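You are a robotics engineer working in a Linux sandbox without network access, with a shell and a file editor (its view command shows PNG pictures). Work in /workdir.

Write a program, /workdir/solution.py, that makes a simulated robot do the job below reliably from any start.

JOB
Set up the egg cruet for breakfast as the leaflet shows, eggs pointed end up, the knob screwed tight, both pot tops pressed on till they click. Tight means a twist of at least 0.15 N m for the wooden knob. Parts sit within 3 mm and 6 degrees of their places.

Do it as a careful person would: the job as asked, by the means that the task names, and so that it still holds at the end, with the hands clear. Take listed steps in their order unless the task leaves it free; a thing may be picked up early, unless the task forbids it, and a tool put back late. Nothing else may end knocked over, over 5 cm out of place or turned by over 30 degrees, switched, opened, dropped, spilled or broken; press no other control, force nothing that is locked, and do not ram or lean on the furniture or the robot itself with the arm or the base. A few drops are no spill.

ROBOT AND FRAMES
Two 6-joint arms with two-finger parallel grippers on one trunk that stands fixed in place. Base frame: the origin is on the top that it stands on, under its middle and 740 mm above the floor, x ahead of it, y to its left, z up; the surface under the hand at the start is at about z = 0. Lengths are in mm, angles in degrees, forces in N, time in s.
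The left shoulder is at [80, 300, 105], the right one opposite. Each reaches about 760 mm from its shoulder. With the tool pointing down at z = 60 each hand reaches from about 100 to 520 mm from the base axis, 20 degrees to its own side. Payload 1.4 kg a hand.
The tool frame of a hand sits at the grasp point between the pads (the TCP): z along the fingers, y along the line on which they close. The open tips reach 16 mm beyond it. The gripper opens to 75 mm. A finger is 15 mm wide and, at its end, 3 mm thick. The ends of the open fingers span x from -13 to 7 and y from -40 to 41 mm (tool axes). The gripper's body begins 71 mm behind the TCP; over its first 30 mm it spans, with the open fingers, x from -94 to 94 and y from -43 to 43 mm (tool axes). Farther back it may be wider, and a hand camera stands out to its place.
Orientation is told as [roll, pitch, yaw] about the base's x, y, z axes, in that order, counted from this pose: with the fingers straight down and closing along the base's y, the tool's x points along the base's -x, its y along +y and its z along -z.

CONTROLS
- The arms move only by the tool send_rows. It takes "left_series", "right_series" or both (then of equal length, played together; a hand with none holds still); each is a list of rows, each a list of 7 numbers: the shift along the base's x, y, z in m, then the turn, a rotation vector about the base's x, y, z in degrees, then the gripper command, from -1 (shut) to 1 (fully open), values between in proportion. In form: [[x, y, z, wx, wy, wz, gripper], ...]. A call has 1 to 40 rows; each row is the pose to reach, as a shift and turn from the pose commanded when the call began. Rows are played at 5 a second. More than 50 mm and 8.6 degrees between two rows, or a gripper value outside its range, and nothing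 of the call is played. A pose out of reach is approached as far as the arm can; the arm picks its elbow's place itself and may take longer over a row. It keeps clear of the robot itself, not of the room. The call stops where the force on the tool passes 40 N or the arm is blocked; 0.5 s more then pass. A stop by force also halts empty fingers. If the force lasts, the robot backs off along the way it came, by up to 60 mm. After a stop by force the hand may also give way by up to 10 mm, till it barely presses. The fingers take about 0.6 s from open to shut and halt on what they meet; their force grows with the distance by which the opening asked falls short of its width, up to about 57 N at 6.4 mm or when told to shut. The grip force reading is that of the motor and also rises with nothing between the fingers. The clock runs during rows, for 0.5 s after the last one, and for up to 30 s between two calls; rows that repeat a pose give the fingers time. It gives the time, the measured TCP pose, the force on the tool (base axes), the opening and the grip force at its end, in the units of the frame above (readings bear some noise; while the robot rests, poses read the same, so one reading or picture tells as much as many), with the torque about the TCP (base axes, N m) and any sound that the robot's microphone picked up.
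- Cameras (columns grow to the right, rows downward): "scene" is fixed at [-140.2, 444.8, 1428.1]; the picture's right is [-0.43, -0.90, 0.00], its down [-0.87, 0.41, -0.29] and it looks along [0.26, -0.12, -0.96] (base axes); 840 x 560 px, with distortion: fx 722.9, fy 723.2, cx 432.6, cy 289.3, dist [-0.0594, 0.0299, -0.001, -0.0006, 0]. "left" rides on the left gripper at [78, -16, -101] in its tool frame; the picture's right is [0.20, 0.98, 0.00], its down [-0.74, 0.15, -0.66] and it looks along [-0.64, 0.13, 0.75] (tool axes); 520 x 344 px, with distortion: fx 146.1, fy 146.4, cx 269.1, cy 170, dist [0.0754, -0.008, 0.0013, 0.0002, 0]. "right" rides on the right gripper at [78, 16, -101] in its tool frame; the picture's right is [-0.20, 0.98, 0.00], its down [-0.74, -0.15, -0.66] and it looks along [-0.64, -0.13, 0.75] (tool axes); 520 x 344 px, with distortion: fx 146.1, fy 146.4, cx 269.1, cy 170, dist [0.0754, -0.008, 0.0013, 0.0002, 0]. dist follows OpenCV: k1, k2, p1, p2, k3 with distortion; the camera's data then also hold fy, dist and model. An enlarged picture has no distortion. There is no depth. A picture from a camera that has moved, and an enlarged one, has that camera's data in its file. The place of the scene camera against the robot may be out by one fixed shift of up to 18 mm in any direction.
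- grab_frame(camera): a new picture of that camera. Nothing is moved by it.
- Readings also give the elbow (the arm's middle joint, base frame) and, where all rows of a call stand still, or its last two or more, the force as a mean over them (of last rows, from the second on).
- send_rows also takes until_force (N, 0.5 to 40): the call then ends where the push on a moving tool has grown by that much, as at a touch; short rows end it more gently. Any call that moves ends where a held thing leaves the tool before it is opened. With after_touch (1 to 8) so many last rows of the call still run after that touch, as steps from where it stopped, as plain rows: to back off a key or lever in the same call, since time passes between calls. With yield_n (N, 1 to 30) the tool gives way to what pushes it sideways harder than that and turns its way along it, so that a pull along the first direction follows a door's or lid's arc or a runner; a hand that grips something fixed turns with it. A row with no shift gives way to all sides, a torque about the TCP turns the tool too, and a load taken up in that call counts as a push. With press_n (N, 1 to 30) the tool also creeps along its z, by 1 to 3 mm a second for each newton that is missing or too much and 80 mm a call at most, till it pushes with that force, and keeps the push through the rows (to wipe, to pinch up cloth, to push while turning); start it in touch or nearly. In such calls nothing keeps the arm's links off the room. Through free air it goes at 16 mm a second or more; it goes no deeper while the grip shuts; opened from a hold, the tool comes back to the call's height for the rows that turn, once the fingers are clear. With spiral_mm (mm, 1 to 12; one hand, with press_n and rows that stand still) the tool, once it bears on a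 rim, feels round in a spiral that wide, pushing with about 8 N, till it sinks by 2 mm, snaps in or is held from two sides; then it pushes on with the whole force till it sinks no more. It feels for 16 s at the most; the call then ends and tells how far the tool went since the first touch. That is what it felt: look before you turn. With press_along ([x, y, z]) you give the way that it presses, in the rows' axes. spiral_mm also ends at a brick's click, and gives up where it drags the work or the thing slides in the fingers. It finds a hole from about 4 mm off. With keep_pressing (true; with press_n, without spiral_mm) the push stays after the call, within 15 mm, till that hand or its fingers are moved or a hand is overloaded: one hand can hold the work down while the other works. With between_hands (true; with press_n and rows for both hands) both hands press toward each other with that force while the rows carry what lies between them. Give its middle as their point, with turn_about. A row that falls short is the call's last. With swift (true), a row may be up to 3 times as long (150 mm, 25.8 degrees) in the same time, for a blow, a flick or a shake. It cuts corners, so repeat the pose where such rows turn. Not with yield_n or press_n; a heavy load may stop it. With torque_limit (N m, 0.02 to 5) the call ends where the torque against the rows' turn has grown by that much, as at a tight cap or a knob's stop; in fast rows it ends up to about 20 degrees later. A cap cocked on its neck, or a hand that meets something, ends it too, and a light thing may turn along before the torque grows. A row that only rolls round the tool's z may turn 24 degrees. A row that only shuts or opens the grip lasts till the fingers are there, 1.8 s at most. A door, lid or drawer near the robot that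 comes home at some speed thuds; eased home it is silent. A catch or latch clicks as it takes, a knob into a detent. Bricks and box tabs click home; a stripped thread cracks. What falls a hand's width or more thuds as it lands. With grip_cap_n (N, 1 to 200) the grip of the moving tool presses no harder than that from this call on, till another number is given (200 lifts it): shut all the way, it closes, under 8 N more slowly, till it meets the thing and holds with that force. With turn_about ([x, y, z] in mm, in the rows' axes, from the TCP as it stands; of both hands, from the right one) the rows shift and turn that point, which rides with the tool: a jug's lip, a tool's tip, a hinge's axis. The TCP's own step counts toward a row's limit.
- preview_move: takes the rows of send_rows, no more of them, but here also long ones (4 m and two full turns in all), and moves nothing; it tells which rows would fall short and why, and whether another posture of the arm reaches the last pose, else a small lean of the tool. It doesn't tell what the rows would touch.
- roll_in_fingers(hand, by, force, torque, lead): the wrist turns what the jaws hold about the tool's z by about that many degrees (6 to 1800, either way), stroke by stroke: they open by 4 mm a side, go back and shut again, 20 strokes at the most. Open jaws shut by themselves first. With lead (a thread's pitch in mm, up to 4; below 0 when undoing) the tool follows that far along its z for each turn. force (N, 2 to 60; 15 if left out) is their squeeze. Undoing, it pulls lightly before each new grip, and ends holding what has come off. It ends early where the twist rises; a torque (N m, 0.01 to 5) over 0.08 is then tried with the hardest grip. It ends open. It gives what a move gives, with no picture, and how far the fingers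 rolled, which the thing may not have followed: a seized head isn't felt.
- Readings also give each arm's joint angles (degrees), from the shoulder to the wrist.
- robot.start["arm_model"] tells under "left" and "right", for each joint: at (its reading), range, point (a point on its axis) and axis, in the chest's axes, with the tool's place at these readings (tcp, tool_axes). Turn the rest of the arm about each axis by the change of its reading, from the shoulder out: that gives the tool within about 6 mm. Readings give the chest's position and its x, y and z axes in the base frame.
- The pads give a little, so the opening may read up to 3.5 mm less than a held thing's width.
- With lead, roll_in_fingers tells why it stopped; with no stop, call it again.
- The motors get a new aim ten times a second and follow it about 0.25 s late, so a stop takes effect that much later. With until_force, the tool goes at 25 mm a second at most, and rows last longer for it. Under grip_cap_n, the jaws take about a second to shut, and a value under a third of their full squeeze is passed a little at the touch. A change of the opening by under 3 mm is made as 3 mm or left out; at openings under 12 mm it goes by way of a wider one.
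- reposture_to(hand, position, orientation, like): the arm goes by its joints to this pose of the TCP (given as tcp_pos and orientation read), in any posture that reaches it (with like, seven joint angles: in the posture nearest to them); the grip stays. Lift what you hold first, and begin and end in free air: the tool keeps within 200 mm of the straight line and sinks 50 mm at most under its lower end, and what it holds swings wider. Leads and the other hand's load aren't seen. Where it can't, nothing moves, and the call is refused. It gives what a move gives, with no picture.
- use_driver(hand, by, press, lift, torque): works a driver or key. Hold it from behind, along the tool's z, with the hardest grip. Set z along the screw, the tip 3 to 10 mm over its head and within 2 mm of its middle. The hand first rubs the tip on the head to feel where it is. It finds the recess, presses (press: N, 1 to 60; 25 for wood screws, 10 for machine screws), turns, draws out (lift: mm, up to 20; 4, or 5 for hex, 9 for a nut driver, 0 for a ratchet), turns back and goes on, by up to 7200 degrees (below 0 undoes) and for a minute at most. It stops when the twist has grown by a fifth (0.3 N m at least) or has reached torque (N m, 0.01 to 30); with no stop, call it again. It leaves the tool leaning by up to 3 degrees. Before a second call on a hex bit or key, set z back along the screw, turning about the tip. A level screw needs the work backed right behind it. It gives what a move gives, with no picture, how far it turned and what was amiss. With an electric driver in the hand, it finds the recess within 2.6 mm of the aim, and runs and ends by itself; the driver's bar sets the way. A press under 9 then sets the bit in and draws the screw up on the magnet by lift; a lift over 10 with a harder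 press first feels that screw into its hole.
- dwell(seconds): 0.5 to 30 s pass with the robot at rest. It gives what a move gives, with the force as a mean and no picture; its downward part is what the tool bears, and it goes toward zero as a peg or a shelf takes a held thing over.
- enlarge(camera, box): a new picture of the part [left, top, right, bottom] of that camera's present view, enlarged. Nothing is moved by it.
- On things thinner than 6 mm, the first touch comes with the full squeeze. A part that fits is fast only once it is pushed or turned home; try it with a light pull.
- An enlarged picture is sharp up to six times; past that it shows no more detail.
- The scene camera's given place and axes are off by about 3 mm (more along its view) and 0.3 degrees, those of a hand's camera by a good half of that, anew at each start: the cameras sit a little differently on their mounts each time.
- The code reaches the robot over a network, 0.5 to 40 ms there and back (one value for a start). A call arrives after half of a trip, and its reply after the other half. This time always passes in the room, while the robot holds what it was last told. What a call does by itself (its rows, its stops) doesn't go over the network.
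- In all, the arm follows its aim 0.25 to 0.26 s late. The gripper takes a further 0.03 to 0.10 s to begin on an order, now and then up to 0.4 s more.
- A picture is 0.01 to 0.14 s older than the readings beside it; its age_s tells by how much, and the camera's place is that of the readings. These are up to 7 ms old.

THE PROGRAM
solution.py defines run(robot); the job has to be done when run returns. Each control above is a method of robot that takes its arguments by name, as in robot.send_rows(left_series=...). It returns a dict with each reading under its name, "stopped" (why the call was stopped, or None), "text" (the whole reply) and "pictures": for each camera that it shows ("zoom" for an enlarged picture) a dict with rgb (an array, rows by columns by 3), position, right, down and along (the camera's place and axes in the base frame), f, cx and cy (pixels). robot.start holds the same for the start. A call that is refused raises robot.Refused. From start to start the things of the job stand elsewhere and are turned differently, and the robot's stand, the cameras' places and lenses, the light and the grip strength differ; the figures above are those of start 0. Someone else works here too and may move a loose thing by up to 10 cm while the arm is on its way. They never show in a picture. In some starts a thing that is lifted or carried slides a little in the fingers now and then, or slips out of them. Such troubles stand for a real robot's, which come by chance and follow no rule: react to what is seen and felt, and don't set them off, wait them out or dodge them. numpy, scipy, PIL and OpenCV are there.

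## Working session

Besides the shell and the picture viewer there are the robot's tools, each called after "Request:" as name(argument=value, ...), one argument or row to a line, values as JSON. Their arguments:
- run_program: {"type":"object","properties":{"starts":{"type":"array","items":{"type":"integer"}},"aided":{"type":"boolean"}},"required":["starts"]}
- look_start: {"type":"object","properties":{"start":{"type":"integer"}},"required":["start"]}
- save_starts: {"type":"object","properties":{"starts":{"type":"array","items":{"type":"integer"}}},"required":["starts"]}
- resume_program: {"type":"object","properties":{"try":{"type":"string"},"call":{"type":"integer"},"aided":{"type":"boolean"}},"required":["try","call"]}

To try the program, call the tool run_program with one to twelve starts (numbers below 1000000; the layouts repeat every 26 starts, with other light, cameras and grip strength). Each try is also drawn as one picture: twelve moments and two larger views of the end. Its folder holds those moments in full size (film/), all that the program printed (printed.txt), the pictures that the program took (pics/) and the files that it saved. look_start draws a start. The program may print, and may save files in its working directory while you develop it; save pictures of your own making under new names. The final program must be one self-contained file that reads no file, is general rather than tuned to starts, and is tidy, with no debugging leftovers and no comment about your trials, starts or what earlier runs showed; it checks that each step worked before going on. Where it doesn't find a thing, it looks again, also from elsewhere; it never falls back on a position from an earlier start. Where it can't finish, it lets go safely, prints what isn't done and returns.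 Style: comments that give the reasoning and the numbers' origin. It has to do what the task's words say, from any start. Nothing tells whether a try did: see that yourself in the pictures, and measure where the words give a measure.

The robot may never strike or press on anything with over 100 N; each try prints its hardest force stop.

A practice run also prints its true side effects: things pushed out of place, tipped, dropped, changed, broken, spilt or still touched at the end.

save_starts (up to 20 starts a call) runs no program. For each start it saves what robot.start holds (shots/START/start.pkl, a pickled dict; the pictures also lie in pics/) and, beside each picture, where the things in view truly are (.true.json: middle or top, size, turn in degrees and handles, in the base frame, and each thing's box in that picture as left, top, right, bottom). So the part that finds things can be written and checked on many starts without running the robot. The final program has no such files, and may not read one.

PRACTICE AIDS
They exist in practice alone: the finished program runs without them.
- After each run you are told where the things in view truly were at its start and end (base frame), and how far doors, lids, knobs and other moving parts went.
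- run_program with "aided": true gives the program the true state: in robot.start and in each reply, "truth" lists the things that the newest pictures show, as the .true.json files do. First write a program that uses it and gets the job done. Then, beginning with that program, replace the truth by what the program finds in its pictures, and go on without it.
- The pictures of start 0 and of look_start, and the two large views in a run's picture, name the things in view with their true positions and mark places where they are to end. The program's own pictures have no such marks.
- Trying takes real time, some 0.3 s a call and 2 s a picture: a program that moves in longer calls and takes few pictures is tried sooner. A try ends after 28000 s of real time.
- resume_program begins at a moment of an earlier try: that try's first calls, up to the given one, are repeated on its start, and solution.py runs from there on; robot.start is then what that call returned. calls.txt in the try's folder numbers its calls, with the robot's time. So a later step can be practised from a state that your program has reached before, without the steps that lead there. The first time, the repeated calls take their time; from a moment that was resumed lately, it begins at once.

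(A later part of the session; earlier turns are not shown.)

```bash
cd /workdir; cat src/e_scene.py src/f_bench.py
```

```text
# ---------------------------------------------------------------- searching pictures

ROUND = ("column", "cup", "egg", "nest", "pot", "top", "knob")
# The tilts at which a part comes to rest when it is not standing, worked out from its outline.
LYING = {"column": (93,), "cup": (80, 180), "egg": (92,), "pot": (90,), "top": (90, 180), "knob": (90,),
         "spoon": (90, -90), "gallery": (161,)}
# Wide bounds on `Picture.colours`, lower and upper, for the things that may look so. Bare metal mirrors the trays.
PALETTE = {
    ("tray",): ((-1.5, 0.08, -0.05), (0.4, 0.6, 0.4)),
    ("block",): ((-1.5, 0.08, 0.16), (0.5, 0.7, 1.0)),
    ("leaflet",): ((-0.3, -0.08, -0.12), (1.5, 0.2, 0.2)),
    ("egg",): ((-0.9, 0.15, 0.12), (0.9, 0.8, 0.8)),
    ("cup",): ((-1.6, -3.0, -0.4), (0.5, -0.2, 0.2)),
    ("knob",): ((-3.0, 0.03, -0.15), (-0.35, 0.6, 0.4)),
    ("top", "silver"): ((-0.85, -0.14, -0.18), (1.5, 0.27, 0.4)),
    ("top", "gold"): ((-1.1, -0.05, 0.35), (1.5, 0.5, 3.0)),
    ("column", "spoon"): ((-1.6, -0.2, -0.2), (1.5, 0.45, 0.5)),
    ("base", "gallery", "pot"): ((-3.0, -0.12, -0.2), (1.5, 0.27, 0.27)),
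}
CELL = 24.0
TABLE = grid(np.arange(-24, 560, CELL), np.arange(-720, 721, CELL), 0)


def suits(kind, colours):
    return np.any([((colours > low) & (colours < high)).all(-1) for kinds, (low, high) in PALETTE.items() if kind in kinds], axis=0)


def box_around(picture, points, least):
    """The part of a picture that holds the points: of the picture's shape, and at least `least` pixels wide."""
    pixels = np.clip(picture.project(points), 0, picture.size)
    size = picture.size * min(1.0, max(least / picture.size[0], *(np.ptp(pixels, axis=0) / picture.size)))
    corner = np.clip((pixels.min(0) + pixels.max(0) - size) / 2, 0, picture.size - size)
    return np.r_[corner, corner + size].astype(int).tolist()


def tiles_over(picture, cells):
    """Boxes to enlarge, with the table cells that each shows whole, at about 1.2 pixels a mm."""
    scale = picture.f[0] / np.median(picture.camera.local(cells)[:, 2])
    size = picture.size * np.clip(scale / 1.2, 1 / 6, 0.6)
    corners = grid(*[np.linspace(0, 1, 21)] * 2) * (picture.size - size)
    pixels = np.clip(picture.project(cells[:, None] + grid((-36, 36), (-36, 36), (0, 50))), 0, picture.size)
    shows = ((pixels.min(1) >= corners[:, None] - 1) & (pixels.max(1) <= corners[:, None] + size + 1)).all(-1)
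    while shows.sum(1).max() > 2:
        best = np.argmax(shows @ (1 / np.sqrt(shows.sum(0) + 1)))
        yield np.r_[corners[best], corners[best] + size].astype(int).tolist(), cells[shows[best]]
        shows[:, shows[best]] = False


@functools.lru_cache(maxsize=None)
def extent(kind):
    return np.array([np.min([s.low for s in SHAPES[kind]], axis=0), np.max([s.high for s in SHAPES[kind]], axis=0)])


def size_of(kind):
    return np.ptp(extent(kind), axis=0)


@functools.lru_cache(maxsize=None)
def resting(kind, tilt):
    """The pose of a thing that rests at this tilt with its middle over the origin."""
    pose = turn(Y, float(tilt))
    if tilt and kind in LYING:
        pose[:3, 3] = -carry(pose, extent(kind)).mean(0)
        pose[2, 3] -= carry(pose, np.concatenate([s.start for s in SHAPES[kind]]))[:, 2].min()
    return pose


def search(picture, kind, tilt, cells):
    """Slides a thing's outline over the table cells in every turn. Returns the best scores and their poses."""
    size = size_of(kind).max()
    around = cells[:, None] + grid(*[np.linspace(-1, 1, 5) * max(size / 4, 14)] * 2, 12)
    cells = cells[suits(kind, picture.colours(around)).sum(1) > 2]
    if not len(cells):
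        return []
    step = 2.0 if size < 110 else 6.0
    period = 360 if tilt % 180 else 0 if kind in ROUND else 90 if kind == "gallery" else 180
    yaws = np.linspace(0, period, int(np.radians(period) * size / 3 / step) + 1, endpoint=False)
    offsets = grid(*[np.arange(step - CELL, CELL, 2 * step) / 2] * 2, 0)
    span = np.median(norm(cells - picture.camera.p, axis=1)) / 7
    patches = np.unique(np.round(cells[:, :2] / span), axis=0, return_inverse=True)[1].ravel()
    hits = []
    for patch in range(patches.max() + 1):
        spots = (cells[patches == patch, None] + offsets).reshape(-1, 3)
        middle = spots.mean(0)
        scale = picture.f[0] / picture.camera.local(middle)[2]
        drift = picture.project(spots) - picture.project(middle)
        scores = np.zeros((len(yaws), len(spots)))
        for k, yaw in enumerate(yaws):
            probe = Thing(kind, frame(middle) @ turn(Z, yaw) @ resting(kind, tilt))
            edges = Edges(picture, [probe], [], max(size * scale / 14, 2.0))
            if len(edges.owner) > 15:
                # Perspective makes the outline grow and shear as it slides.
                points = np.vstack([edges.world(), middle])
                flow = picture.project(points + np.eye(3)[:, None]) - picture.project(points)
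                pixels = edges.pixels + drift[:, None] + np.tensordot(spots - middle, flow[:, :-1] - flow[:, -1:], 1)
                scores[k] = edges.support(pixels, 2 if step * scale < 3.5 else 3) * min(1.0, len(edges.owner) / 30)
        for _ in range(3):
            k, i = np.unravel_index(np.argmax(scores), scores.shape)
            hits.append((scores[k, i], frame(spots[i]) @ turn(Z, yaws[k]) @ resting(kind, tilt)))
            scores[:, norm(spots - spots[i], axis=1) < size / 2] = 0.0
    return hits
# ---------------------------------------------------------------- what lies on the table

# In the order of searching: what is large or has a colour of its own comes first and explains edges away for the rest.
WANTED = {"base": 1, "tray": 2, "leaflet": 1, "block": 1, "cup": 4, "egg": 4, "gallery": 1, "column": 1, "pot": 2,
          "top": 2, "knob": 1, "spoon": 4}
# Two of a kind, and which of their colour figures is the greater for the second: brightness or yellowness.
PAIRS = {"pot": ("pepper", "salt", 0), "top": ("silver", "gold", 2)}
# By how many degrees a part may turn in the fingers between two looks, about the tool's axes. An egg's turn hardly shows.
LOOSENESS = {"egg": (0.1, 0.1, 0.0), "gallery": (0.7, 3.0, 2.0), "spoon": (3.0, 3.0, 2.0)}

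# A camera's whole picture and its enlarged tiles, each with the table cells to search, and what may hide them.
View = collections.namedtuple("View", "whole tiles screens")


def resting_doubt(thing, mm):
    """A thing that rests on something known can only be off along the table, and in its turn if that shows."""
    if thing.kind in ROUND and abs(thing.pose[2, 2]) > 0.9:
        return np.array([mm, mm, 0, 0, 0, 0])
    return mm * np.array([1, 1, 0, 0, 0, min(130 / np.abs(thing.R @ size_of(thing.kind))[:2].max(), 3.0)])


def loose_doubt(thing, pivot, spread):
    """The doubt of a thing that may have slid along the axes of the pose `pivot` and turned about them."""
    R = pivot[:3, :3]
    lever = np.radians(np.cross(R.T, thing.p - pivot[:3, 3])).T
    return np.block([[R, lever], [np.zeros((3, 3)), R]]) * spread


def middle_of(kind, pose):
    return carry(pose, extent(kind)).mean(0)


class Bench:
    """The arms and the things, kept up to date with the cameras."""

    def __init__(self, robot):
        self.robot = robot
        self.arms = [Arm(robot, hand) for hand in SIDE]
        self.stand, self.table = Thing("stand", margin=5.0), Thing("table")
        self.eye = Thing("camera", camera_pose(robot.start["pictures"]["scene"]))
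        self.parts = [Thing(kind, name=name) for kind, number in WANTED.items() for name in PAIRS.get(kind, [kind] * number)[:number]]
        for part in self.parts:
            part.known = False
        self.vacated, self.shunned, self.ring_shades = [], [], []
        self.busy, self.tight = (None, None), False

    @property
    def things(self):
        return [t for t in self.parts if t.root.known]

    @property
    def missing(self):
        return [t for t in self.parts if not t.known and t.kind not in ("nest", "leaflet")]

    def all(self, kind):
        return [t for t in self.things if kind in (t.kind, t.name)]

    def one(self, kind):
        return next(t for t in self.parts if kind in (t.kind, t.name))

    def other(self, arm):
        return self.arms[arm is self.arms[0]]

    def perch(self, thing):
        """A seat just where the thing is now."""
        host, depth = (thing.seat.host, thing.seat.depth) if thing.seat else (self.table, 0.0)
        return Seat(host, inv(host.pose) @ thing.pose, depth)

    def holes(self):
        return [Seat(self.one("block"), frame((0, y, 76.0 - COLLAR)), COLLAR) for y in (-75, -25, 25, 75)]

    def floor(self, points):
        """The points set down on the table, a tray or the base's plate."""
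        points = points * (1, 1, 0)
        for thing in self.all("tray") + self.all("base"):
            inside = (np.abs(thing.local(points)) < extent(thing.kind)[1])[..., :2].all(-1)
            points = points + inside[..., None] * Z * (PLATE if thing.kind == "base" else TRAY_FLOOR)
        return points

    def lose(self, thing):
        say("LOST", thing.name, thing.p, thing.score, thing.count)  #DEV
        self.vacated.append((thing.kind, thing.pose))
        thing.known, thing.seat, thing.parent = False, None, None

    def picture(self, name, camera, box=None):
        if box is None:
            return Picture(self.robot.grab_frame(camera=name)["pictures"][name], camera)
        return Picture(self.robot.enlarge(camera=name, box=box)["pictures"]["zoom"], camera)

    def view(self, name, whole, cells, screens):
        tiles = [(self.picture(name, whole.camera, box), part) for box, part in tiles_over(whole, cells)]
        near = cKDTree(cells).query(TABLE)[0] < 120
        return View([(whole, TABLE[near & whole.holds(whole.project(TABLE))])], tiles, screens)

    def candidates(self, kind, tilts, views):
        """Things of this kind that the views seem to show, the most convincing first."""
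        large, known = size_of(kind).max() > 110, self.things
        # The leaflet stands behind the base; farther off, walls and doors look much like it.
        reach = 350 if kind == "leaflet" else np.inf
        hits = [(score, pose, picture, view.screens + known) for view in views for tilt in tilts
                for picture, cells in (view.whole if large else view.tiles)
                for score, pose in search(picture, kind, tilt, self.floor(cells[norm(cells - self.one("base").p, axis=1) < reach]))]
        tried, explained = [], {}
        for score, pose, picture, screens in sorted(hits, key=lambda hit: -hit[0]):
            if score < 0.15 or len(tried) > WANTED[kind] + 8:
                break
            thing = Thing(kind, pose)
            body = thing.skin(max(4.0, size_of(kind).max() // 20))
            body = thing.world(0.7 * body + 0.3 * body.mean(0))
            if any(norm(change(t.pose, pose) * (1, 1, 1, 0.2, 0.2, 0.2)) < size_of(kind).max() / 4 for t in tried):
                continue
            seen = picture.shows(body + 3 * Z, screens)
            if seen.mean() < 0.3 or any((t.distance(body + 3 * Z) < -0.5).mean() > 0.03 for t in known):
                continue
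            thing.colour = np.median(picture.colours(body[seen]), axis=0)
            if not suits(kind, thing.colour):
                continue
            thing.doubt = resting_doubt(thing, 4.0) + (0, 0, 6.0 * large, 0, 0, 0)
            fit([picture], [thing], screens, [thing], (2.0, 1.2, 0.8))
            tried.append(thing)
            edges = Edges(picture, [thing], screens)
            if picture not in explained:
                explained[picture] = cKDTree(Edges(picture, known + [self.stand], [], 2.0).pixels)
            new = (explained[picture].query(edges.pixels)[0] > 2.0).sum() / max(len(Edges(picture, [thing], []).owner), 20)
            thing.score = (thing.score + edges.support(edges.pixels, 2)) * min(1.0, new / 0.6, seen.mean() / 0.5) if new else 0.0
        return sorted(tried, key=lambda t: -t.score)

    def recognise(self, views, anyhow=False):
        """Searches the views for the missing things."""
        for kind in WANTED:
            # Only the knob is laid out on its side, and spoons stand in their block; what has gone astray may lie anyhow.
            astray = [pose for k, pose in self.vacated if k == kind]
            tilts = {"leaflet": (30,), "spoon": ()}.get(kind, (0,)) + LYING.get(kind, ()) * bool(anyhow or astray or kind == "knob")
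            found = self.candidates(kind, tilts, views) if len(self.all(kind)) < WANTED[kind] else []
            for thing in found:
                thing.score -= 0.15 * sum(norm(change(pose, thing.pose) * (1, 1, 1, 0.3, 0.3, 0.3)) < 8 for pose in astray)
            if found:  #DEV
                say("cand", kind, *[f'{t.score:.2f}@{t.p[0]:.0f},{t.p[1]:.0f}/{tilt_of(t.pose):.0f}' for t in found[:WANTED[kind] + 2]])  #DEV
                self.robot.cands(kind, found, WANTED[kind]-len(self.all(kind)))  #DEV
            for thing in sorted(found, key=lambda t: -t.score):
                wanted = [t for t in self.parts if t.kind == kind and not t.known]
                apart = [norm(middle_of(kind, t.pose) - middle_of(kind, thing.pose)) for t in self.all(kind)]
                if wanted and thing.score > 0.78 and min(apart, default=np.inf) > 0.8 * np.median(size_of(kind)):
                    self.adopt(wanted[0], thing)
            if kind == "tray" and not self.arms[0].sightings:
                self.level_eye(views[0])
        for view in views:
            for picture, _ in view.whole + view.tiles:
                self.compare_rings(picture, view.screens + self.things)
        for kind, (*names, telling) in PAIRS.items():
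            if len(self.all(kind)) == 2:
                for thing, name in zip(sorted(self.all(kind), key=lambda t: t.colour[telling]), names):
                    thing.name = name

    def adopt(self, part, found):
        """Takes a find for a missing part. What sits in the part has moved with it."""
        tilt, pose = round(tilt_of(found.pose)), found.pose
        pose[2, 3] = self.floor(middle_of(part.kind, pose))[2] + resting(part.kind, tilt)[2, 3]
        if part.kind in ("base", "block") and part.R[:, 0] @ pose[:3, 0] < 0:
            pose = pose @ turn(Z, 180.0)
        move = pose @ inv(part.pose)
        for rider in [t for t in self.parts if t.root is part]:
            rider.pose = move @ rider.pose
        part.known, part.colour, part.doubt = True, found.colour, resting_doubt(part, 2.5)
        if part.kind == "egg" and tilt == 0:
            nest = Thing("nest", pose, part.doubt)
            self.parts = [t for t in self.parts if t.kind != "nest" or norm(t.p - nest.p) > 30] + [nest]
            part.seat, part.doubt = Seat(nest, np.eye(4), 12.0), resting_doubt(part, 0.7)
        if part.kind == "block" and not self.vacated:
            for spoon, hole in zip([t for t in self.missing if t.kind == "spoon"], self.holes()):
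                spoon.known, spoon.seat, spoon.pose, spoon.doubt = True, hole, hole.pose, resting_doubt(spoon, 1.0)

    def level_eye(self, view):
        """The scene camera's given height may be 18 mm off; how large the trays and the base look tells by how much."""
        self.eye.doubt = np.array([0, 0, 10.0, 0.2, 0.2, 0])
        for thing in self.things:
            thing.doubt = resting_doubt(thing, 10.0)
        if self.things:
            fit([p for p, _ in view.whole + view.tiles], self.things, view.screens, [self.eye] + self.things, (5, 3, 2, 1.2, 0.8))
        for thing in self.things:
            thing.doubt = resting_doubt(thing, 1.5)
        say("eye", self.eye.p - self.robot.start["pictures"]["scene"]["position"], np.array([t.score for t in self.things]))  #DEV

    def find_fingers(self, arm):
        """The camera sits some millimetres off its given place; the open fingers show by how much."""
        camera = Thing("camera", arm.mount, (2.5, 2.5, 2.5, 0, 0, 0))
        whole = Picture(self.robot.start["pictures"][arm.hand], camera)
        close = self.picture(arm.hand, camera, box_around(whole, grid((-10, 8), (-50, 50), (20, -15)), 90))
        roots = Thing("hand", solids=[box(40, 70, -40, -22, at=(-30, 0, 0))])
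        if fit([close], fingertips(arm.width), [roots], [camera], (8, 6, 4, 3, 2, 1, 0.7)) > 0.55:
            arm.mount = camera.pose
            return True
        return False

    def look(self, arm, *details):
        """Fits the camera's pose, the things in view and the held one to a new picture, and notes what has gone.

        Each of the details, a set of points, gets an enlarged picture too. Returns the pictures and what hides things.
        """
        self.robot.state(self, "look", arm.hand, details)  #DEV
        camera, held, things = arm.camera(), arm.held, self.things
        wide = self.picture(arm.hand, camera)
        hand = Thing("hand", solids=hand_solids(arm.width), margin=0.5)
        screens = [hand, self.stand, self.other(arm).body(self.other(arm).q)]
        things = [t for t in things if t is not self.other(arm).held]
        fixed = [t for t in things if t is not held]
        for thing in things + [hand]:
            thing.parent = camera if thing in (held, hand) else thing.seat and thing.root
        expected = camera.pose

        def attempt(swivel, blur=(3.0, 2.0, 1.0)):
            camera.pose = frame(arm.tool[:3, 3], rot(swivel)) @ frame(-arm.tool[:3, 3]) @ expected
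            hand.pose = camera.pose @ inv(arm.mount)
            if held:
                held.pose = hand.pose @ arm.in_hand
            return fit([wide], fixed, screens + [held] * bool(held), [camera], blur) if blur else 0.0

        attempt(np.zeros(3), ())
        bare = not fixed or len(Edges(wide, fixed, screens).owner) < 100
        if not bare and (attempt(np.zeros(3)) < 0.45 or len(arm.sightings) < 3):
            attempt(np.zeros(3), ())
            swivels = [np.zeros(3)] + swivel_search(wide, fixed, screens, arm.tool[:3, 3], 8.0)
            if attempt(max(swivels, key=attempt)) < 0.25:
                raise Lost(f"the {arm.hand} camera does not show what it should")
        if held:
            held.doubt = loose_doubt(held, hand.pose, (1.0, 0.3, 1.0) + LOOSENESS.get(held.kind, (0.7, 3.0, 0.0)))
        pictures = [wide] + [self.picture(arm.hand, camera, box_around(wide, points, 120)) for points in details]
        score = 0  #DEV
        if things:
            fit(pictures, things, screens, [camera] + things, (3.0, 2.0, 1.2, 0.8) if details else (2.0, 1.2, 0.8))
            score = sum(t.score * t.count for t in things) / max(sum(t.count for t in things), 1)  #DEV
            arm.learn(camera)
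        for thing in fixed:
            # Halved certainty, since the things' errors are not independent; and never quite certain.
            thing.doubt = np.minimum(thing.doubt, np.maximum(2 * np.sqrt(np.diag(thing.covariance)), resting_doubt(thing, 0.5)))
        say("look", arm.hand, "%.2f" % score, "BARE" * bare, "cam", change(expected @ inv(arm.mount), arm.tool), *[f'{t.name}{t.score:.2f}/{t.count:.0f}' for t in things if t.count > 12 and t.score < 0.35])  #DEV
        if held:
            if held.score < 0.55:
                held.doubt = 4 * held.doubt
                hunt(pictures, held, screens + fixed)
            say("  held", "%.2f" % held.score, "slid", change(arm.in_hand, inv(arm.tool) @ held.pose), arm.width)  #DEV
            arm.in_hand = inv(arm.tool) @ held.pose
        self.robot.fitted(pictures, things, screens)  #DEV
        self.compare_rings(wide, screens + things)
        for thing in sorted(fixed, key=lambda t: t.seat is not None):
            if thing.root.known and thing.count > 12 and thing.score < 0.28 and norm(thing.p - camera.p) < 380:
                self.second_look(arm.hand, wide, thing, screens + self.things)
        return pictures, screens

    def second_look(self, name, wide, thing, screens):
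        """A thing's edges were not where they should be: is it only a little off, too hidden to tell, or gone?"""
        points = thing.world(thing.skin(6.0))
        if thing.kind == "leaflet" or wide.shows(points, [s for s in screens if s.root is not thing]).mean() < 0.3:
            return
        pictures = [wide, self.picture(name, wide.camera, box_around(wide, points, 130))]
        placed = thing.seat and thing.root.kind == "base"
        doubt, thing.doubt = thing.doubt, resting_doubt(thing, 0.7 if placed else 4.0)
        hunt(pictures, thing, screens)
        thing.doubt = doubt
        say("  second look", thing.name, thing.score, thing.count)  #DEV
        if thing.count > 30 and thing.score < (0.18 if placed else 0.3):
            self.lose(thing)

    def compare_rings(self, picture, screens):
        """Notes how much lighter the ring on the base's +x side looks than the other; shine misleads a single picture."""
        base = self.one("base")
        rings = [base.world(skin(solid, 3.0)) + 0.6 * Z for solid in SHAPES["base"][3:5]]
        seen = [picture.shows(ring, [s for s in screens if s is not base]) for ring in rings]
        if base.known and min(s.mean() for s in seen) > 0.4 and not any(pot.seat for pot in self.all("pot")):
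            self.ring_shades.append(np.subtract(*[np.median(picture.colours(r[s])[:, 0]) for r, s in zip(rings, seen)]))
```

```bash
cd /workdir; cat src/g_plan.py src/h_scout.py
```

```text
# ---------------------------------------------------------------- choosing grips and ways

Grip = collections.namedtuple("Grip", "height depth squeeze")
# How high on a part the pads meet it, how far beyond the TCP they do so, and their force in N.
GRIPS = {
    "column": Grip(40.5, 6.0, 25),
    "cup": Grip(43.0, 6.0, 15),
    "egg": Grip(24.3, 10.0, 6),
    "pot": Grip(33.0, 6.0, 20),
    "top": Grip(10.0, 9.5, 30),
    "gallery": Grip(14.5, 10.5, 30),
    "knob": Grip(21.5, 7.0, 15),
    "spoon": Grip(89.7, 5.0, 15),
}
HOVER = 10.0  # how far over a seat's mouth a part is carried
HOP = 8.0  # what setting a part down on the way costs, on the scale of `grip_costs`


def grip_pose(kind, heading, lean):
    return shift(Z, GRIPS[kind].height) @ aim(np.asarray(heading, float), lean) @ frame((1.0, 0, -GRIPS[kind].depth))


@functools.lru_cache(maxsize=None)
def grips_of(kind):
    """Tool poses in the part's frame. Those in one row are the same to the part, by its symmetry."""
    headings = {"gallery": [[0, 90, 180, 270]], "spoon": [[0], [90], [180], [270]]}.get(kind, [range(0, 360, 15)])
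    leans = [*range(-45, 56, 5)] + [-135, -120, -105, -90, -75, -60, 65, 75, 90, 105, 120, 135] * (kind != "spoon")
    return np.array([grip_pose(kind, row, lean) for row in headings for lean in leans])


def width_at(kind, grip):
    return {"column": 23.0, "gallery": 21.1}.get(kind) or size_of(kind)[int(abs(grip[1, 1]) > 0.7)]


def opening_for(kind, grip, spare):
    return min(round(width_at(kind, grip) + 2 * spare), 75)


def rise_for(kind):
    """How far the hand must rise from its grip for the fingertips to pass over the part."""
    return size_of(kind)[2] - GRIPS[kind].height - GRIPS[kind].depth + 26.0


def posture_costs(arm, q):
    spare, room = arm.slack(q), own_room(q)
    return np.where((spare < 2) | (room < 8), np.inf, np.maximum(8 - spare, 0) / 3 + np.maximum(35 - room, 0) / 6)


def drawn_out(arm, seat, slant, height):
    """The motion that draws a part so high out of its seat, leaning toward the arm by `slant` degrees as it comes free."""
    mouth = seat.pose[:3, 3] + seat.depth * Z
    # The wrist needs about a degree of lean for each 5 mm of height.
    lean = np.maximum(slant + (np.asarray(height) - seat.depth) / 5, 0) * (slant > 0)
    return frame(mouth) @ turn(unit(np.cross(mouth - arm.foot[:3, 3], Z)), lean) @ shift(Z, height) @ frame(-mouth)


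def best_slant(arm, kind, seat, tools):
    """The slant at which to leave or enter a seat, and its cost. Only the gallery's short, roomy slots allow any."""
    slants = np.array([0.0, 1.5, 4.0, 6.5] if seat.host.kind == "gallery" else [0.0])
    tops = [drawn_out(arm, seat, slant, max(rise_for(kind), seat.depth + HOVER)) @ tools for slant in slants]
    costs = np.array([posture_costs(arm, arm.joints(top)) + slant ** 2 / 12 for top, slant in zip(tops, slants)])
    return slants[costs.argmin(0)], costs.min(0)


def grip_costs(arm, kind, seat, relief, spare, shunned):
    """How awkward each grip is for a part in this seat: about 1 for a small drawback, infinite if it can't be done."""
    grips, pose, depth = grips_of(kind), seat.pose, seat.depth
    tools = pose @ grips
    q = arm.joints(tools)
    cost = np.maximum(posture_costs(arm, q), best_slant(arm, kind, seat, tools)[1])
    if kind == "knob" and depth:
        # It must be turned clockwise a little, three headings, before the thread holds it.
        cost[np.isinf([np.roll(cost, k, axis=1) for k in (1, 2, 3)]).any(0)] = np.inf
    # At 15 degrees of lean the camera sees both the foot of a part and the place under it.
    lean = np.degrees(np.arctan2(-tools[..., 2, 0], -tools[..., 2, 2]))
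    cost += np.abs(lean - 15) ** 1.5 / 150 + (q[..., 5] / 110) ** 2
    cost += np.where(np.abs(tools[..., 2, 1]) > 0.2, np.inf, 100 * tools[..., 2, 1] ** 2)
    for hand, tool in shunned:
        cost += 5.0 * (hand == arm.hand) * np.exp(-(change(tool, tools) ** 2).sum(-1) / 30 ** 2)
    for row in np.flatnonzero(np.isfinite(cost).any(1)):
        able = np.isfinite(cost[row])
        hand = hand_points(opening_for(kind, grips[row, 0], spare))
        points = carry(tools[row, able], hand)
        for margin, price in ((2, np.inf), (6, 2.5), (12, 1.0)):
            cost[row, able] += np.where(relief.gap(points, margin).min(-1) < -1.0, price, 0)
        cost[row, able] += np.maximum(14 - relief.gap(points[:, hand[:, 2] < -15], 6).min(-1), 0).clip(0, 14) / 4
        # The robot keeps its hands well away from the mast that stands at the origin.
        cost[row, able] += np.maximum(110 - norm(points[..., :2], axis=-1).min(-1), 0) / 10
        # The camera must see the mouth of the seat from above it, and the part as it is gripped.
        lens = (tools[row, able] @ arm.mount)[:, :3, 3]
        for eye, mark in ((lens + (depth + 5) * Z, pose[:3, 3] + (depth + 6) * Z), (lens, tools[row, able, :3, 3])):
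            sight = mark + np.linspace(0.13, 1, 30)[:, None, None] * (eye - mark)
            cost[row, able] += 1.5 * (relief.gap(sight, 2).min(0) < 0) + 1.0 * (relief.gap(sight, 6).min(0) < 0)
    return cost


Move = collections.namedtuple("Move", "cost thing goal arm row grip seat grip_there")


def plan(bench, thing, goal):
    """The first move of the best chain of moves that brings the thing to its goal."""
    relief = Relief([t for t in bench.things if t is not thing] + [bench.stand])

    def costs(seat, spare):
        return np.array([grip_costs(arm, thing.kind, seat, relief, spare, bench.shunned) for arm in bench.arms])

    seats, there = [goal], costs(goal, 6.0)[None]
    if any(arm.held is thing for arm in bench.arms):
        here = np.full(there.shape[1:], np.inf)
        for a, arm in enumerate(bench.arms):
            if arm.held is thing:
                here[a, arm.row] = 0.0
    else:
        here = costs(bench.perch(thing), 8.0)
    if (here.min(-1) + there.min(-1)).min() > HOP + 1:
        seats += bench.relays(thing, relief)
        there = np.array([there[0]] + [costs(s, 8.0) for s in seats[1:]])
    best = there.min(-1)
    links = (best[:, None] + best).min((2, 3)) + HOP
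    to_go = np.where(np.arange(len(seats)) == 0, 0.0, np.inf)
    for _ in range(3):
        to_go = np.minimum(to_go, (links + to_go).min(1))
    total = here.min(-1) + best + to_go[:, None, None]
    s, a, row = np.unravel_index(np.argmin(total), total.shape)
    grips = grips_of(thing.kind)[row]
    return Move(total.min(), thing, goal, bench.arms[a], row, grips[here[a, row].argmin()], seats[s], grips[there[s, a, row].argmin()])


def posture(swing, reach=250.0, height=220.0, heading=0.0, lean=25.0):
    return joints_for(turn(Z, swing) @ frame((reach, 0, height)) @ aim(heading, lean))


def way_to(bench, arm, goal):
    """Corners of the shortest clear way to the joint angles `goal`, through poses above and around both ends."""
    relief = Relief([t for t in bench.things if t is not arm.held] + [bench.stand])
    other = bench.other(arm).body(bench.other(arm).q)
    points = np.r_[hand_points(round(arm.width)), carry(arm.in_hand, arm.held.skin(4.0)) if arm.held else hand_points(round(arm.jaws))[:80]]

    def around(q):
        tool, (ahead, across, _) = arm.tool_at(q), rot(q[0] * Z).T
        shifts = grid((0, -70), (0, -60, 60), (0, 25, 60, 105, 160))[1:] @ [ahead, across, Z]
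        # A hand that leans farther reaches higher.
        tries = arm.joints(frame(tool[:3, 3] + shifts[:, None], rot(np.outer((0, -12, -25, -45), across)) @ tool[:3, :3]))
        return [row[able][0] for row, able in zip(tries, arm.slack(tries) > 1) if able.any()] + [posture(q[0], height=270.0, lean=30.0)]

    nodes = np.array([arm.q, goal] + around(arm.q) + around(goal))
    # The ends may be tight; what counts is that the way from and to them is no tighter.
    ends = carry(arm.tool_at(nodes[:2]), points)
    leeway = {margin: np.minimum(relief.gap(ends, margin + 2) - 1, least) for margin, least in ((0, 4.0), (6, 2.0))}

    def toll(a, b):
        q, at = rows_along(nodes[[a, b]], 0.25), [k for k in (a, b) if k < 2]
        swept = carry(arm.tool_at(q), points)
        if (any((relief.gap(swept, margin) < least[at].min(0, initial=4.0)).any() for margin, least in leeway.items())
                or own_room(q).min() < (own_room(nodes[:2]) - 2)[at].min(initial=25.0) or other.distance(swept[::3, ::5]).min() < 25):
            return np.inf
        return 1.0 * (relief.gap(swept, 12).min(1) < 6).sum() + 0.35 * (relief.gap(swept, 24).min(1) < 18).sum()

    lengths, weighed = np.abs(nodes[:, None] - nodes).max(-1) / 60 + 0.3, set()
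    while True:
        total, before = dijkstra(lengths, indices=0, return_predecessors=True)
        if np.isinf(total[1]):
            raise Trouble(f"no clear way for the {arm.hand} hand")
        route = [1]
        while route[0]:
            route.insert(0, before[route[0]])
        legs = set(zip(route, route[1:])) - weighed
        if not legs:
            return nodes[route]
        for leg in legs:
            lengths[leg] += toll(*leg)
        weighed |= legs
# ---------------------------------------------------------------- moving about and looking around

class Scout(Bench):
    def travel(self, arm, goal):
        corners = way_to(self, arm, goal)
        say("travel", arm.hand, len(corners), goal.round())  #DEV
        arrived = arm.play(rows_along(corners, 0.7 if arm.held else 1.0))
        arm.rest = np.eye(4)
        if not arrived:
            raise Trouble(f"the {arm.hand} hand was stopped on its way: {arm.reply['stopped']}")
        if np.abs(arm.q - goal).max() > 6:
            raise Trouble(f"the {arm.hand} hand did not get where it was sent")

    def park(self, arm):
        goal = posture(55.0 * SIDE[arm.hand])
        if np.abs(arm.q - goal).max() > 10:
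            self.travel(arm, goal)

    def calibrate(self, arm):
        """Looks at the known things from four unlike postures, which tells most of the arm's errors."""
        offsets = np.array([t.p for t in self.things if t.kind != "leaflet"] + [(330, 0, 0)]) - arm.foot[:3, 3]
        x, y, _ = np.exp(-norm(offsets, axis=1) / 120) @ offsets
        swing, fingers = np.clip(np.degrees(np.arctan2(y, x)), -45, 45), False
        for by, reach, heading, lean in ((0, 260, 0, 20), (-15, 280, 50, 35), (15, 330, -50, 35), (0, 380, 0, 25)):
            self.travel(arm, posture(swing + by, reach, 190.0, heading, lean))
            fingers = fingers or self.find_fingers(arm)
            try:
                self.look(arm)
            except Lost:
                continue
        say("errors", fingers, arm.errors)  #DEV

    def scene_views(self):
        """Pictures of the whole table from the scene camera, with the arms swung aside one way and then another."""
        screens = [self.stand] + self.all("leaflet")
        whole = Picture(self.robot.start["pictures"]["scene"], self.eye)
        views, cells = [], TABLE[whole.shows(TABLE + 15 * Z, screens)]
        for _ in range(3):
            parks = {}
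            for arm in self.arms:
                choices = [posture(swing * SIDE[arm.hand]) for swing in range(-35, 126, 20)]
                parks[arm] = min(choices, key=lambda q: arm.body(q).hides(cells + 15 * Z, self.eye.p) @ (1 + 2 * (cells[:, 0] > 180)))
            bodies = [arm.body(q) for arm, q in parks.items()]
            corners = cells[:, None] + grid((-15, 15), (-15, 15), 15)
            seen = whole.shows(corners.reshape(-1, 3), bodies).reshape(-1, 4).all(1)
            if seen.sum() < 12:
                break
            for arm, q in parks.items():
                self.travel(arm, q)
            views.append(self.view("scene", self.picture("scene", self.eye), cells[seen], [self.stand] + bodies))
            cells = cells[~seen]
        return views

    def in_range(self, picture, screens):
        """Which table cells a hand camera shows well enough to search them."""
        inside = picture.holds(picture.project(TABLE + 20 * Z), 25)
        return inside & picture.shows(TABLE + 20 * Z, screens) & (norm(TABLE - picture.camera.p, axis=1) < 420)

    def hand_view(self, arm, cells):
        (wide,), screens = self.look(arm)
        cells = TABLE[cells & self.in_range(wide, screens)]
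        return [self.view(arm.hand, wide, cells, screens)] if len(cells) else []

    def sweep(self, hope):
        """Searches with the hand cameras, first where `hope`, a weight for each table cell, is greatest."""
        stations, shows = [], []
        for arm, swing, reach, heading in itertools.product(self.arms, range(-45, 116, 20), (220, 330), (0, -65, 65)):
            q = posture(swing * SIDE[arm.hand], reach, 175.0, heading, 15.0)
            picture = Picture(self.robot.start["pictures"][arm.hand], Thing("camera", arm.tool_at(q) @ arm.mount))
            hand = Thing("hand", arm.tool_at(q), solids=hand_solids(arm.width), margin=8.0)
            if np.isfinite(posture_costs(arm, q)):
                stations.append((arm, q))
                shows.append(self.in_range(picture, [hand, self.stand] + self.things))
        shows, times = np.array(shows), np.zeros(len(TABLE))
        for round_ in range(14):
            if not self.missing:
                break
            best = np.argmax(shows @ (hope * 0.1 ** times))
            arm, q = stations[best]
            self.park(self.other(arm))
            self.travel(arm, q)
            self.recognise(self.hand_view(arm, times < 3), anyhow=round_ > 5)
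            times += shows[best]
            shows[best] = False

    def survey(self, nearby=None):
        """Finds what is missing: with the camera of a hand that is `nearby`, then the scene camera, then both hands'."""
        self.robot.state(self, "bring", "survey")  #DEV
        if nearby and self.missing:
            self.recognise(self.hand_view(nearby, cKDTree([t.p for t in self.missing]).query(TABLE)[0] < 150))
            if not self.missing:
                return
        views = self.scene_views()
        loose = [t for t in self.things if not t.seat and all(arm.held is not t for arm in self.arms)]
        for view in views[:1] if loose else []:
            self.eye.doubt = np.array([4.0, 4.0, 4.0, 0.2, 0.2, 0.2])
            fit([p for p, _ in view.tiles], loose, view.screens + self.things, [self.eye], (5, 3, 2))
            say("recheck", *[f'{t.name}{t.score:.2f}' for t in loose])  #DEV
            for thing in loose:
                if thing.count > 30 and thing.score < 0.3 and thing.kind != "leaflet":
                    self.lose(thing)
        self.recognise(views)
        say("missing", [t.name for t in self.missing], np.round(self.ring_shades, 1))  #DEV
        if not self.arms[0].sightings:
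            for arm in self.arms:
                self.park(self.other(arm))
                self.calibrate(arm)
            # The scene camera set the frame that everything is known in; the arms tell where the robot stands in it.
            self.stand.pose = frame(np.mean([arm.errors[:3] for arm in self.arms], axis=0) * (1, 1, 0))
        if self.missing:
            searched = cKDTree(np.vstack([(0, 0, 0)] + [cells for view in views for _, cells in view.tiles]))
            unseen = (searched.query(TABLE)[0] > 1) | np.any([t.hides(TABLE + 20 * Z, self.eye.p) for t in self.things], axis=0)
            landmarks = [t.p for t in self.all("tray")] + [pose[:3, 3] for _, pose in self.vacated[-1:]] + [(330, 0, 0)]
            self.sweep((0.15 + unseen) * np.exp(-(cKDTree(landmarks).query(TABLE)[0] / 300) ** 2))
        self.robot.state(self, "bring", "surveyed")  #DEV
        if self.missing:
            raise Lost("found no " + ", ".join(t.name for t in self.missing))
```

```bash
cd /workdir; cat src/i_job.py
```

```text
# ---------------------------------------------------------------- the job

KNOB_HOME = 113.0  # over the table: plate 14, column 82, gallery 17


class Job(Scout):
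    def slots(self):
        """The gallery's slots, for a spoon with its hollow outward."""
        return [Seat(self.one("gallery"), turn(Z, 90.0 * k) @ frame((-SLOT_X, 0, 6.0 - COLLAR)), COLLAR) for k in range(4)]

    def steps(self):
        """The leaflet, picture by picture: a part's name and its seats."""
        base, white = self.one("base"), RING_X * np.sign(np.median(self.ring_shades or [1.0]))
        yield "column", [Seat(base, shift(Z, PLATE), ROD_TOP - PLATE)]
        yield "cup", [Seat(base, frame(p), 13.0) for p in grid((PEG_XY, -PEG_XY), (PEG_XY, -PEG_XY), PLATE)]
        yield "salt", [Seat(base, frame((white, 0, PLATE)), 9.2)]
        yield "pepper", [Seat(base, frame((-white, 0, PLATE)), 9.2)]
        yield "silver", [Seat(self.one("salt"), shift(Z, 46.0), 8.0)]
        yield "gold", [Seat(self.one("pepper"), shift(Z, 46.0), 8.0)]
        yield "egg", [Seat(cup, shift(Z, 25.5), 19.5) for cup in self.parts if cup.kind == "cup"]
        yield "gallery", [Seat(base, shift(Z, 96.0), ROD_TOP - 96.0)]
        yield "knob", [Seat(base, shift(Z, KNOB_HOME), ROD_TOP - KNOB_HOME)]
        yield "spoon", self.slots()

    def open_steps(self):
        """What is left to do, in the leaflet's order: the name, the parts not yet in place and their empty seats."""
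        for name, seats in self.steps():
            empty = [s for s in seats if all(t.seat != s for t in self.all(name))]
            if empty or (name == "knob" and not self.tight):
                yield name, [t for t in self.all(name) if t.seat not in seats], empty

    def free_spots(self, relief, radius):
        """A dozen places, far apart, with room around them. The table surely reaches between the trays and the arms."""
        known = [t.world(grid(*extent(t.kind).T)) for t in self.all("tray") + self.all("base")]
        outline = Hull(np.vstack(known + [grid((60, 130), (-300, 300), (0, 10))]))
        cells = self.floor(TABLE[(outline.distance(TABLE + 5 * Z) < 0) & (TABLE[:, 0] > 130)])
        cells = cells[(relief.gap(cells, round(radius)) > -1.5) & (cells[:, 2] < PLATE)]
        spots = sorted(cells, key=lambda c: norm(c - (230, 0, 0)))[:1]
        while 0 < len(spots) < min(14, len(cells)):
            spots.append(cells[np.argmax(cKDTree(spots).query(cells)[0])])
        return spots

    def relays(self, thing, relief):
        """Where a part may wait while the hand takes a new grip or the other hand takes over."""
        kind = thing.kind
        if kind == "spoon":
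            seats = [Seat(s.host, s.local @ turn(Z, way), s.depth) for s in self.slots() + self.holes() for way in (0.0, 180.0)]
        else:
            spots = self.free_spots(relief, size_of(kind)[0] / 2 + 16)
            poses = [frame(spot) @ turn(Z, yaw) for spot in spots for yaw in {"egg": (), "gallery": (0.0, 45.0)}.get(kind, (0.0,))]
            if tilt_of(thing.pose) > 30 and kind in ROUND:
                # The wrist can't stand a part up from every side, so it may first have to be laid another way round.
                poses += [frame(spot) @ turn(Z, 45.0 * k) @ resting(kind, LYING[kind][0])
                          for spot in self.free_spots(relief, size_of(kind)[2] / 2 + 22)[:6] for k in range(8)]
            seats = [Seat(self.table, pose) for pose in poses] + [Seat(nest, np.eye(4), 12.0) for nest in self.all("nest") if kind == "egg"]
        return [s for s in seats if all(t is thing or norm(t.p - s.pose[:3, 3]) > 20 for t in self.all(thing.kind))]

    def steer(self, arm, target, detail, within):
        """Looks and corrects till the held part, or else the tool, is at target().

        The joints stick and the gears have play, so each correction lands only within half a millimetre or so.
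        """
        for attempt in range(10):
            self.look(arm, detail())
            self.check(arm)
            offset = arm.in_hand if arm.held else np.eye(4)
            miss = change(target(), arm.tool @ offset)
            say("  steer", miss)  #DEV
            miss = max(norm(miss[:2]), abs(miss[2]) / 3, norm(miss[3:]) / 2)
            if miss < within + 0.08 * attempt:
                return
            if attempt > 2 and miss > within + 5:
                break
            arm.line(target() @ inv(offset))
        raise Trouble(f"the {arm.hand} hand does not come to its mark")

    def check(self, arm):
        if arm.held and (arm.width < 1.0 or (arm.held.count > 30 and arm.held.score < 0.3)):
            raise Trouble(f"the {arm.held.name} has slipped")
        if self.missing:
            raise Lost(f"the {self.missing[0].name} is not where it was")

    def pick(self, move):
        arm, thing, grip, kind = move.arm, move.thing, move.grip, move.thing.kind

        def detail():
            return carry(arm.tool @ arm.in_hand if arm.held else thing.pose, thing.skin(4.0))

        self.park(self.other(arm))
        arm.jaws = opening_for(kind, grip, 8.0)
        self.travel(arm, arm.joints(shift(Z, rise_for(kind)) @ thing.pose @ grip))
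        thing.doubt = np.maximum(thing.doubt, resting_doubt(thing, 1.5))
        self.steer(arm, lambda: shift(Z, rise_for(kind)) @ thing.pose @ grip, detail, 3.5)
        arm.line(shift(Z, 1.0) @ thing.pose @ grip)
        self.steer(arm, lambda: shift(Z, 0.5) @ thing.pose @ grip, detail, 0.7 if kind == "egg" else 0.9)
        say("  thing", thing.name, thing.score, thing.count, thing.p)  #DEV
        arm.set_jaws(0.0, grip_cap_n=GRIPS[kind].squeeze)
        say("  shut", arm.width, arm.reply[arm.hand + "_gripper_force"], change(thing.pose @ grip, arm.tool), arm.force)  #DEV
        if not max(width_at(kind, grip) - 7, 0.9) < arm.width < width_at(kind, grip) + 3:
            raise Trouble(f"the fingers did not close on the {thing.name}")
        seat, thing.seat = self.perch(thing), None
        arm.held, arm.in_hand, arm.row = thing, inv(arm.tool) @ thing.pose, move.row
        heights = np.linspace(0, seat.depth + HOVER + 2, int(seat.depth / 7) + 4)[1:]
        arm.play(arm.joints(drawn_out(arm, seat, best_slant(arm, kind, seat, thing.pose @ grip)[0], heights) @ arm.tool))
        self.look(arm, detail())
        self.check(arm)
        say("  lifted", arm.width, "tilt", tilt_of(thing.pose), arm.force)  #DEV

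    def place(self, move):
        arm, thing, seat, kind = move.arm, move.thing, move.seat, move.thing.kind
        spin = yaw_of(move.grip_there @ arm.in_hand)
        spin = spin if kind in ROUND else 90.0 * round(spin / 90.0)
        points, slant = thing.skin(4.0), best_slant(arm, kind, seat, seat.pose @ move.grip_there)[0]

        def goal(height=0.0):
            return drawn_out(arm, seat, slant, height) @ seat.pose @ turn(Z, spin)

        def detail():
            return np.r_[carry(arm.tool @ arm.in_hand, points), carry(goal(max(seat.depth - 20, -5)), points[points[:, 2] < 12])]

        self.park(self.other(arm))
        self.travel(arm, arm.joints(goal(seat.depth + HOVER) @ inv(arm.in_hand)))
        self.steer(arm, lambda: goal(seat.depth + HOVER), detail, 5.0)
        # An egg is let go just over its seat, so that the fingertips stay off the rim; the others stop on a catch or thread.
        short = {"egg": 3.0, "top": 1.5, "knob": 6.0}.get(kind, 0.0) * (seat is move.goal)
        for _ in range(3):
            arm.line(goal(seat.depth + 5.0) @ inv(arm.in_hand))
            self.steer(arm, lambda: goal(seat.depth + 3.5), detail, 0.55 if seat.depth else 1.2)
            self.robot.state(self, "bring", "hovering")  #DEV
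            arm.heard = ""
            if self.sink(arm, lambda height: goal(short + height), seat.depth - short):
                break
            self.look(arm, detail())
            if thing.p[2] < goal(short + 2.0)[2, 3]:
                break
        else:
            raise Trouble(f"the {thing.name} does not go in")
        if seat is move.goal and kind == "top":
            self.snap(arm)
        if seat is move.goal and kind == "knob":
            self.twist(arm, 100.0, 8.0)
        arm.set_jaws(arm.width + 13.0)
        thing.pose = shift(Z, short if kind == "knob" else 0.0) @ seat.pose @ turn(Z, 0.0 if kind in ROUND else spin)
        arm.held, thing.seat = None, seat if seat.depth else None
        arm.rise(rise_for(kind), 8.0)
        self.inspect(arm, thing)

    def sink(self, arm, way, depth):
        """Lowers the held part along way(height) to its end, pressing with a few newtons at most. Says if it got there."""
        def height():
            return (arm.tool @ arm.in_hand - way(0.0))[2, 3]

        aimed, patience, shaken = height(), 2.5 + 2.5 * arm.give(), not depth
        while height() > 0.7:
            if height() - aimed < patience:
                step = min(height() + 1.5, 7.0 if height() > depth - 6 else 4.0 if height() - aimed > 4 else 18.0)
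                arm.line(way(height() - step) @ inv(way(height())) @ arm.tool, 4.0)
                aimed -= step
            elif shaken or height() < 2.0:
                break
            else:
                # Caught on a rim: small widening circles let it find the opening.
                angles = np.arange(1, 19) * np.pi / 3
                circles = np.c_[np.cos(angles), np.sin(angles), 0 * angles] * (1.0 + angles[:, None] / 7)
                arm.play(arm.joints(frame(np.r_[circles, np.zeros((1, 3))]) @ arm.tool))
                shaken = True
            say("  sink", aimed, height(), arm.force, "SHAKEN" * (shaken and depth > 0))  #DEV
        reached = height() < 2.0
        if height() - aimed > 4.0:
            arm.rise(height() - aimed - 3.0)
        return reached

    def snap(self, arm):
        """Presses a top harder and harder till it clicks; a catch takes up to 25 N, and the robot stops at 40."""
        arm.set_jaws(0.0, grip_cap_n=50)
        load = 0.0
        while load < 36 and not arm.clicked:
            arm.bear(4.0)
            load += 4.0
            say("  press", load, arm.tool[:3, 3], arm.force)  #DEV
        if load and not arm.reply["stopped"]:
            arm.bear(-load)

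    def inspect(self, arm, thing):
        """Measures how a part that was just let go sits. If it is askew, it counts as loose again."""
        expected = inv(thing.root.pose) @ thing.pose if thing.seat else thing.pose
        thing.doubt = np.array([1.5, 1.5, 1.5, 2, 2, 0 if thing.kind in ROUND else 3])
        pictures, screens = self.look(arm, thing.world(thing.skin(4.0)))
        self.check(arm)
        if thing.score < 0.45:
            thing.doubt = np.array([4, 4, 4, 6, 6, 0 if thing.kind in ROUND else 8.0])
            hunt(pictures, thing, screens + self.things)
        expected = thing.root.pose @ expected if thing.seat else expected
        off, slant = middle_of(thing.kind, thing.pose) - middle_of(thing.kind, expected), tilt_of(thing.pose)
        say("  PLACED", thing.name, thing.score, thing.count, off, slant, yaw_of(inv(expected) @ thing.pose))  #DEV
        thing.doubt = resting_doubt(thing, 1.0)
        unsnapped = thing.kind == "top" and thing.seat and not arm.clicked and off[2] > 0.5
        if thing.seat and thing.count > 30 and (norm(off) > 3.0 or slant > 6.0 or unsnapped):
            thing.seat = Seat(thing.seat.host, inv(thing.seat.host.pose) @ thing.pose, thing.seat.depth)
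            raise Trouble(f"the {thing.name} does not sit right")
        thing.pose = frame(off * (1, 1, 0)) @ expected

    def twist(self, arm, most, stride):
        """Turns the gripped knob clockwise about the rod, as far as the arm can. Returns the angle and whether it stalled.

        The torque reading wanders by 0.1 N m while the knob runs free, so twice the 0.15 N m asked for is the limit.
        """
        start, axis, angles = arm.tool, frame(self.one("base").p), stride * np.arange(1, min(int(most / stride), 20) + 1)
        q = arm.joints(shift(Z, -angles / 360) @ axis @ turn(Z, -angles) @ inv(axis) @ start)
        free = arm.play(q[np.cumprod(arm.slack(q) > 2) > 0], torque_limit=0.32)
        return -change(start, arm.tool)[5], not free

    def tighten(self):
        """Screws the knob down stroke by stroke. Its height, 1 mm less for each turn, shows whether it follows."""
        knob, base = self.one("knob"), self.one("base")

        def hold(arm, lean, headings):
            x, y, _ = base.p - arm.foot[:3, 3]
            return frame(np.r_[base.p[:2], knob.p[2]]) @ grip_pose("knob", np.degrees(np.arctan2(y, x)) + headings, lean)

        def half_stroke(arm, lean):
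            able = (posture_costs(arm, arm.joints(hold(arm, lean, np.outer((1, -1), range(4, 81, 4))))) < 1.4).all(0)
            above = arm.joints(shift(Z, rise_for("knob")) @ hold(arm, lean, 0.0))
            return 4.0 * np.cumprod(able).sum() * np.isfinite(posture_costs(arm, above))

        def swing(heading):
            now = wrap(yaw_of(arm.tool) - yaw_of(hold(arm, lean, 0.0)))
            arm.play(arm.joints(hold(arm, lean, np.linspace(now, heading, int(abs(heading - now) / 8) + 2)[1:])))

        def detail():
            return knob.world(knob.skin(4.0))

        arm, lean = max(itertools.product(self.arms, range(0, 50, 5)), key=lambda c: half_stroke(*c) - 0.1 * c[1])
        half = half_stroke(arm, lean)
        self.robot.state(self, "bring", "tighten")  #DEV
        say("TIGHTEN", arm.hand, lean, half)  #DEV
        self.busy = (arm, hold(arm, lean, 0.0))
        self.park(self.other(arm))
        arm.jaws = 42.0
        self.travel(arm, arm.joints(shift(Z, rise_for("knob")) @ hold(arm, lean, 0.0)))
        self.steer(arm, lambda: shift(Z, rise_for("knob")) @ hold(arm, lean, 0.0), detail, 3.5)
        arm.line(hold(arm, lean, 0.0))
        record, turned, stalled = [], 0.0, False
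        while not self.tight:
            swing(half)
            knob.doubt = np.array([0.5, 0.5, 1.5, 0, 0, 0])
            self.steer(arm, lambda: hold(arm, lean, half), detail, 1.5)
            home = knob.p[2] < KNOB_HOME + 1.0
            record.append((turned, knob.p[2]))
            earlier = [height for angle, height in record if angle < turned - 500]
            stuck = len(record) > 70 or (earlier and earlier[-1] - knob.p[2] < 0.5)
            if stuck and not home:
                raise Trouble("the knob does not go down")
            # At 40 N the pads slip at about 0.5 N m: far more than is asked for, too little to strip the thread.
            arm.set_jaws(0.0, grip_cap_n=40)
            arm.bear(2.0)
            proof = stalled and home
            angle, stalled = self.twist(arm, *((45.0, 3.0) if proof else (2 * half, 8.0)))
            say("  stroke", knob.p[2], knob.score, turned, angle, stalled, arm.torque, yaw_of(base.pose))  #DEV
            turned += angle
            self.tight = bool((proof and stalled) or stuck)
            arm.set_jaws(42.0)
        swing(0.0)
        arm.rise(rise_for("knob"), 8.0)

    def bring(self, things, seats):
        """Fills one of the seats: the hardest first, while there is most room, with the part that suits it best."""
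        things = [t for t in things if any(arm.held is t for arm in self.arms)] or things
        for arm in self.arms:
            if arm.held and arm.held not in things:
                self.put_down(arm)
        moves = [min((plan(self, thing, seat) for thing in things), key=lambda m: m.cost) for seat in seats]
        move = max(moves, key=lambda m: m.cost if np.isfinite(m.cost) else -1)
        for _ in range(6):
            self.robot.state(self, "bring", move.thing.name)  #DEV
            say("MOVE", move.thing.name, move.arm.hand, move.cost, move.thing.p.round(), "to", move.seat.pose[:3, 3].round(), "row", move.row, "" if move.seat is move.goal else "RELAY")  #DEV
            if np.isinf(move.cost):
                for arm in self.arms:
                    if arm.held:
                        self.put_down(arm)
                raise Trouble(f"no hand can bring the {move.thing.name} to its place")
            if not move.arm.held:
                self.busy = (move.arm, move.thing.pose @ move.grip)
                self.pick(move)
            self.busy = (move.arm, move.seat.pose @ move.grip_there)
            self.place(move)
            if move.seat == move.goal:
                return
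            move = plan(self, move.thing, move.goal)
        raise Trouble(f"the {move.thing.name} gets no nearer to its place")

    def put_down(self, arm):
        """Lowers whatever is in the hand onto a free spot till it touches, however it is held, and lets go."""
        thing = arm.held
        spots = self.free_spots(Relief([t for t in self.things if t is not thing] + [self.stand]), 45)
        x, y, z = min(spots, key=lambda s: abs(norm(s - arm.foot[:3, 3]) - 280), default=(170, 0, 0))
        heading = np.degrees(np.arctan2(y - arm.foot[1, 3], x - arm.foot[0, 3]))
        self.travel(arm, arm.joints(frame((x, y, z + size_of(thing.kind).max() + 25)) @ aim(heading, 10.0)))
        arm.in_hand = np.eye(4)
        self.sink(arm, lambda height: shift(Z, z + 19 + height), 0.0)
        self.let_go(arm)
        raise Lost(f"the {thing.name} had to be put down")

    def let_go(self, arm):
        if arm.held:
            self.lose(arm.held)
        arm.held = None
        if arm.jaws < arm.width + 1 and arm.jaws == 0:
            arm.set_jaws(arm.width + 13.0)
        self.withdraw(arm)

    def withdraw(self, arm):
        """Straight up out of whatever the hand is in, as far as it easily goes."""
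        heights = np.arange(0.0, max(190 - arm.tool[2, 3], 1), 10)
        able = np.cumprod(arm.slack(arm.joints(shift(Z, heights) @ arm.tool)) > 1).sum()
        if able > 1:
            arm.rise(heights[able - 1])

    def recover(self, trouble):
        """Gets the hand clear, remembers not to try just the same again, and finds what has gone astray."""
        (arm, tool), self.busy = self.busy, (None, None)
        if arm:
            self.shunned.append((arm.hand, tool))
            if arm.held and arm.width >= 1.0:
                self.withdraw(arm)
                if arm.held.score < 0.3:
                    self.put_down(arm)
            else:
                self.let_go(arm)
        if self.missing or isinstance(trouble, Lost):
            self.survey(arm)

    def assemble(self):
        for arm in self.arms:
            # The hands start lower than the tallest things, so they first rise where they are.
            arm.play(rows_along([arm.q, posture(arm.q[0], norm(chain(arm.q)[-1][:2, 3]), 200.0)]))
        self.work(Lost())

    def work(self, trouble):
        setbacks = 0
        while setbacks < 8:
            try:
                if trouble:
                    self.recover(trouble)
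                trouble = None
                _, things, seats = next(self.open_steps(), (None, None, None))
                if things is None:
                    return
                if seats:
                    self.bring(things, seats)
                else:
                    self.tighten()
                setbacks = max(setbacks - 2, 0)
            except (Trouble, self.robot.Refused) as error:
                say("TROUBLE", error)  #DEV
                print("Setback:", error)
                trouble, setbacks = error, setbacks + 1

    def finish(self):
        """Leaves both hands empty and clear, and says what is not done."""
        for arm in sorted(self.arms, key=lambda a: a.tool[2, 3]):
            for action in [self.put_down] * bool(arm.held and arm.width >= 1.0) + [self.let_go, self.park]:
                try:
                    action(arm)
                except (Trouble, self.robot.Refused):
                    continue
        undone = [f"{len(seats)} x {name}" if seats else "tightening the knob" for name, _, seats in self.open_steps()]
        print("Not done: " + ", ".join(undone) if undone else "The cruet is set up.")


def run(robot):
    job = Job(robot)
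    try:
        job.assemble()
    finally:
        job.finish()
```

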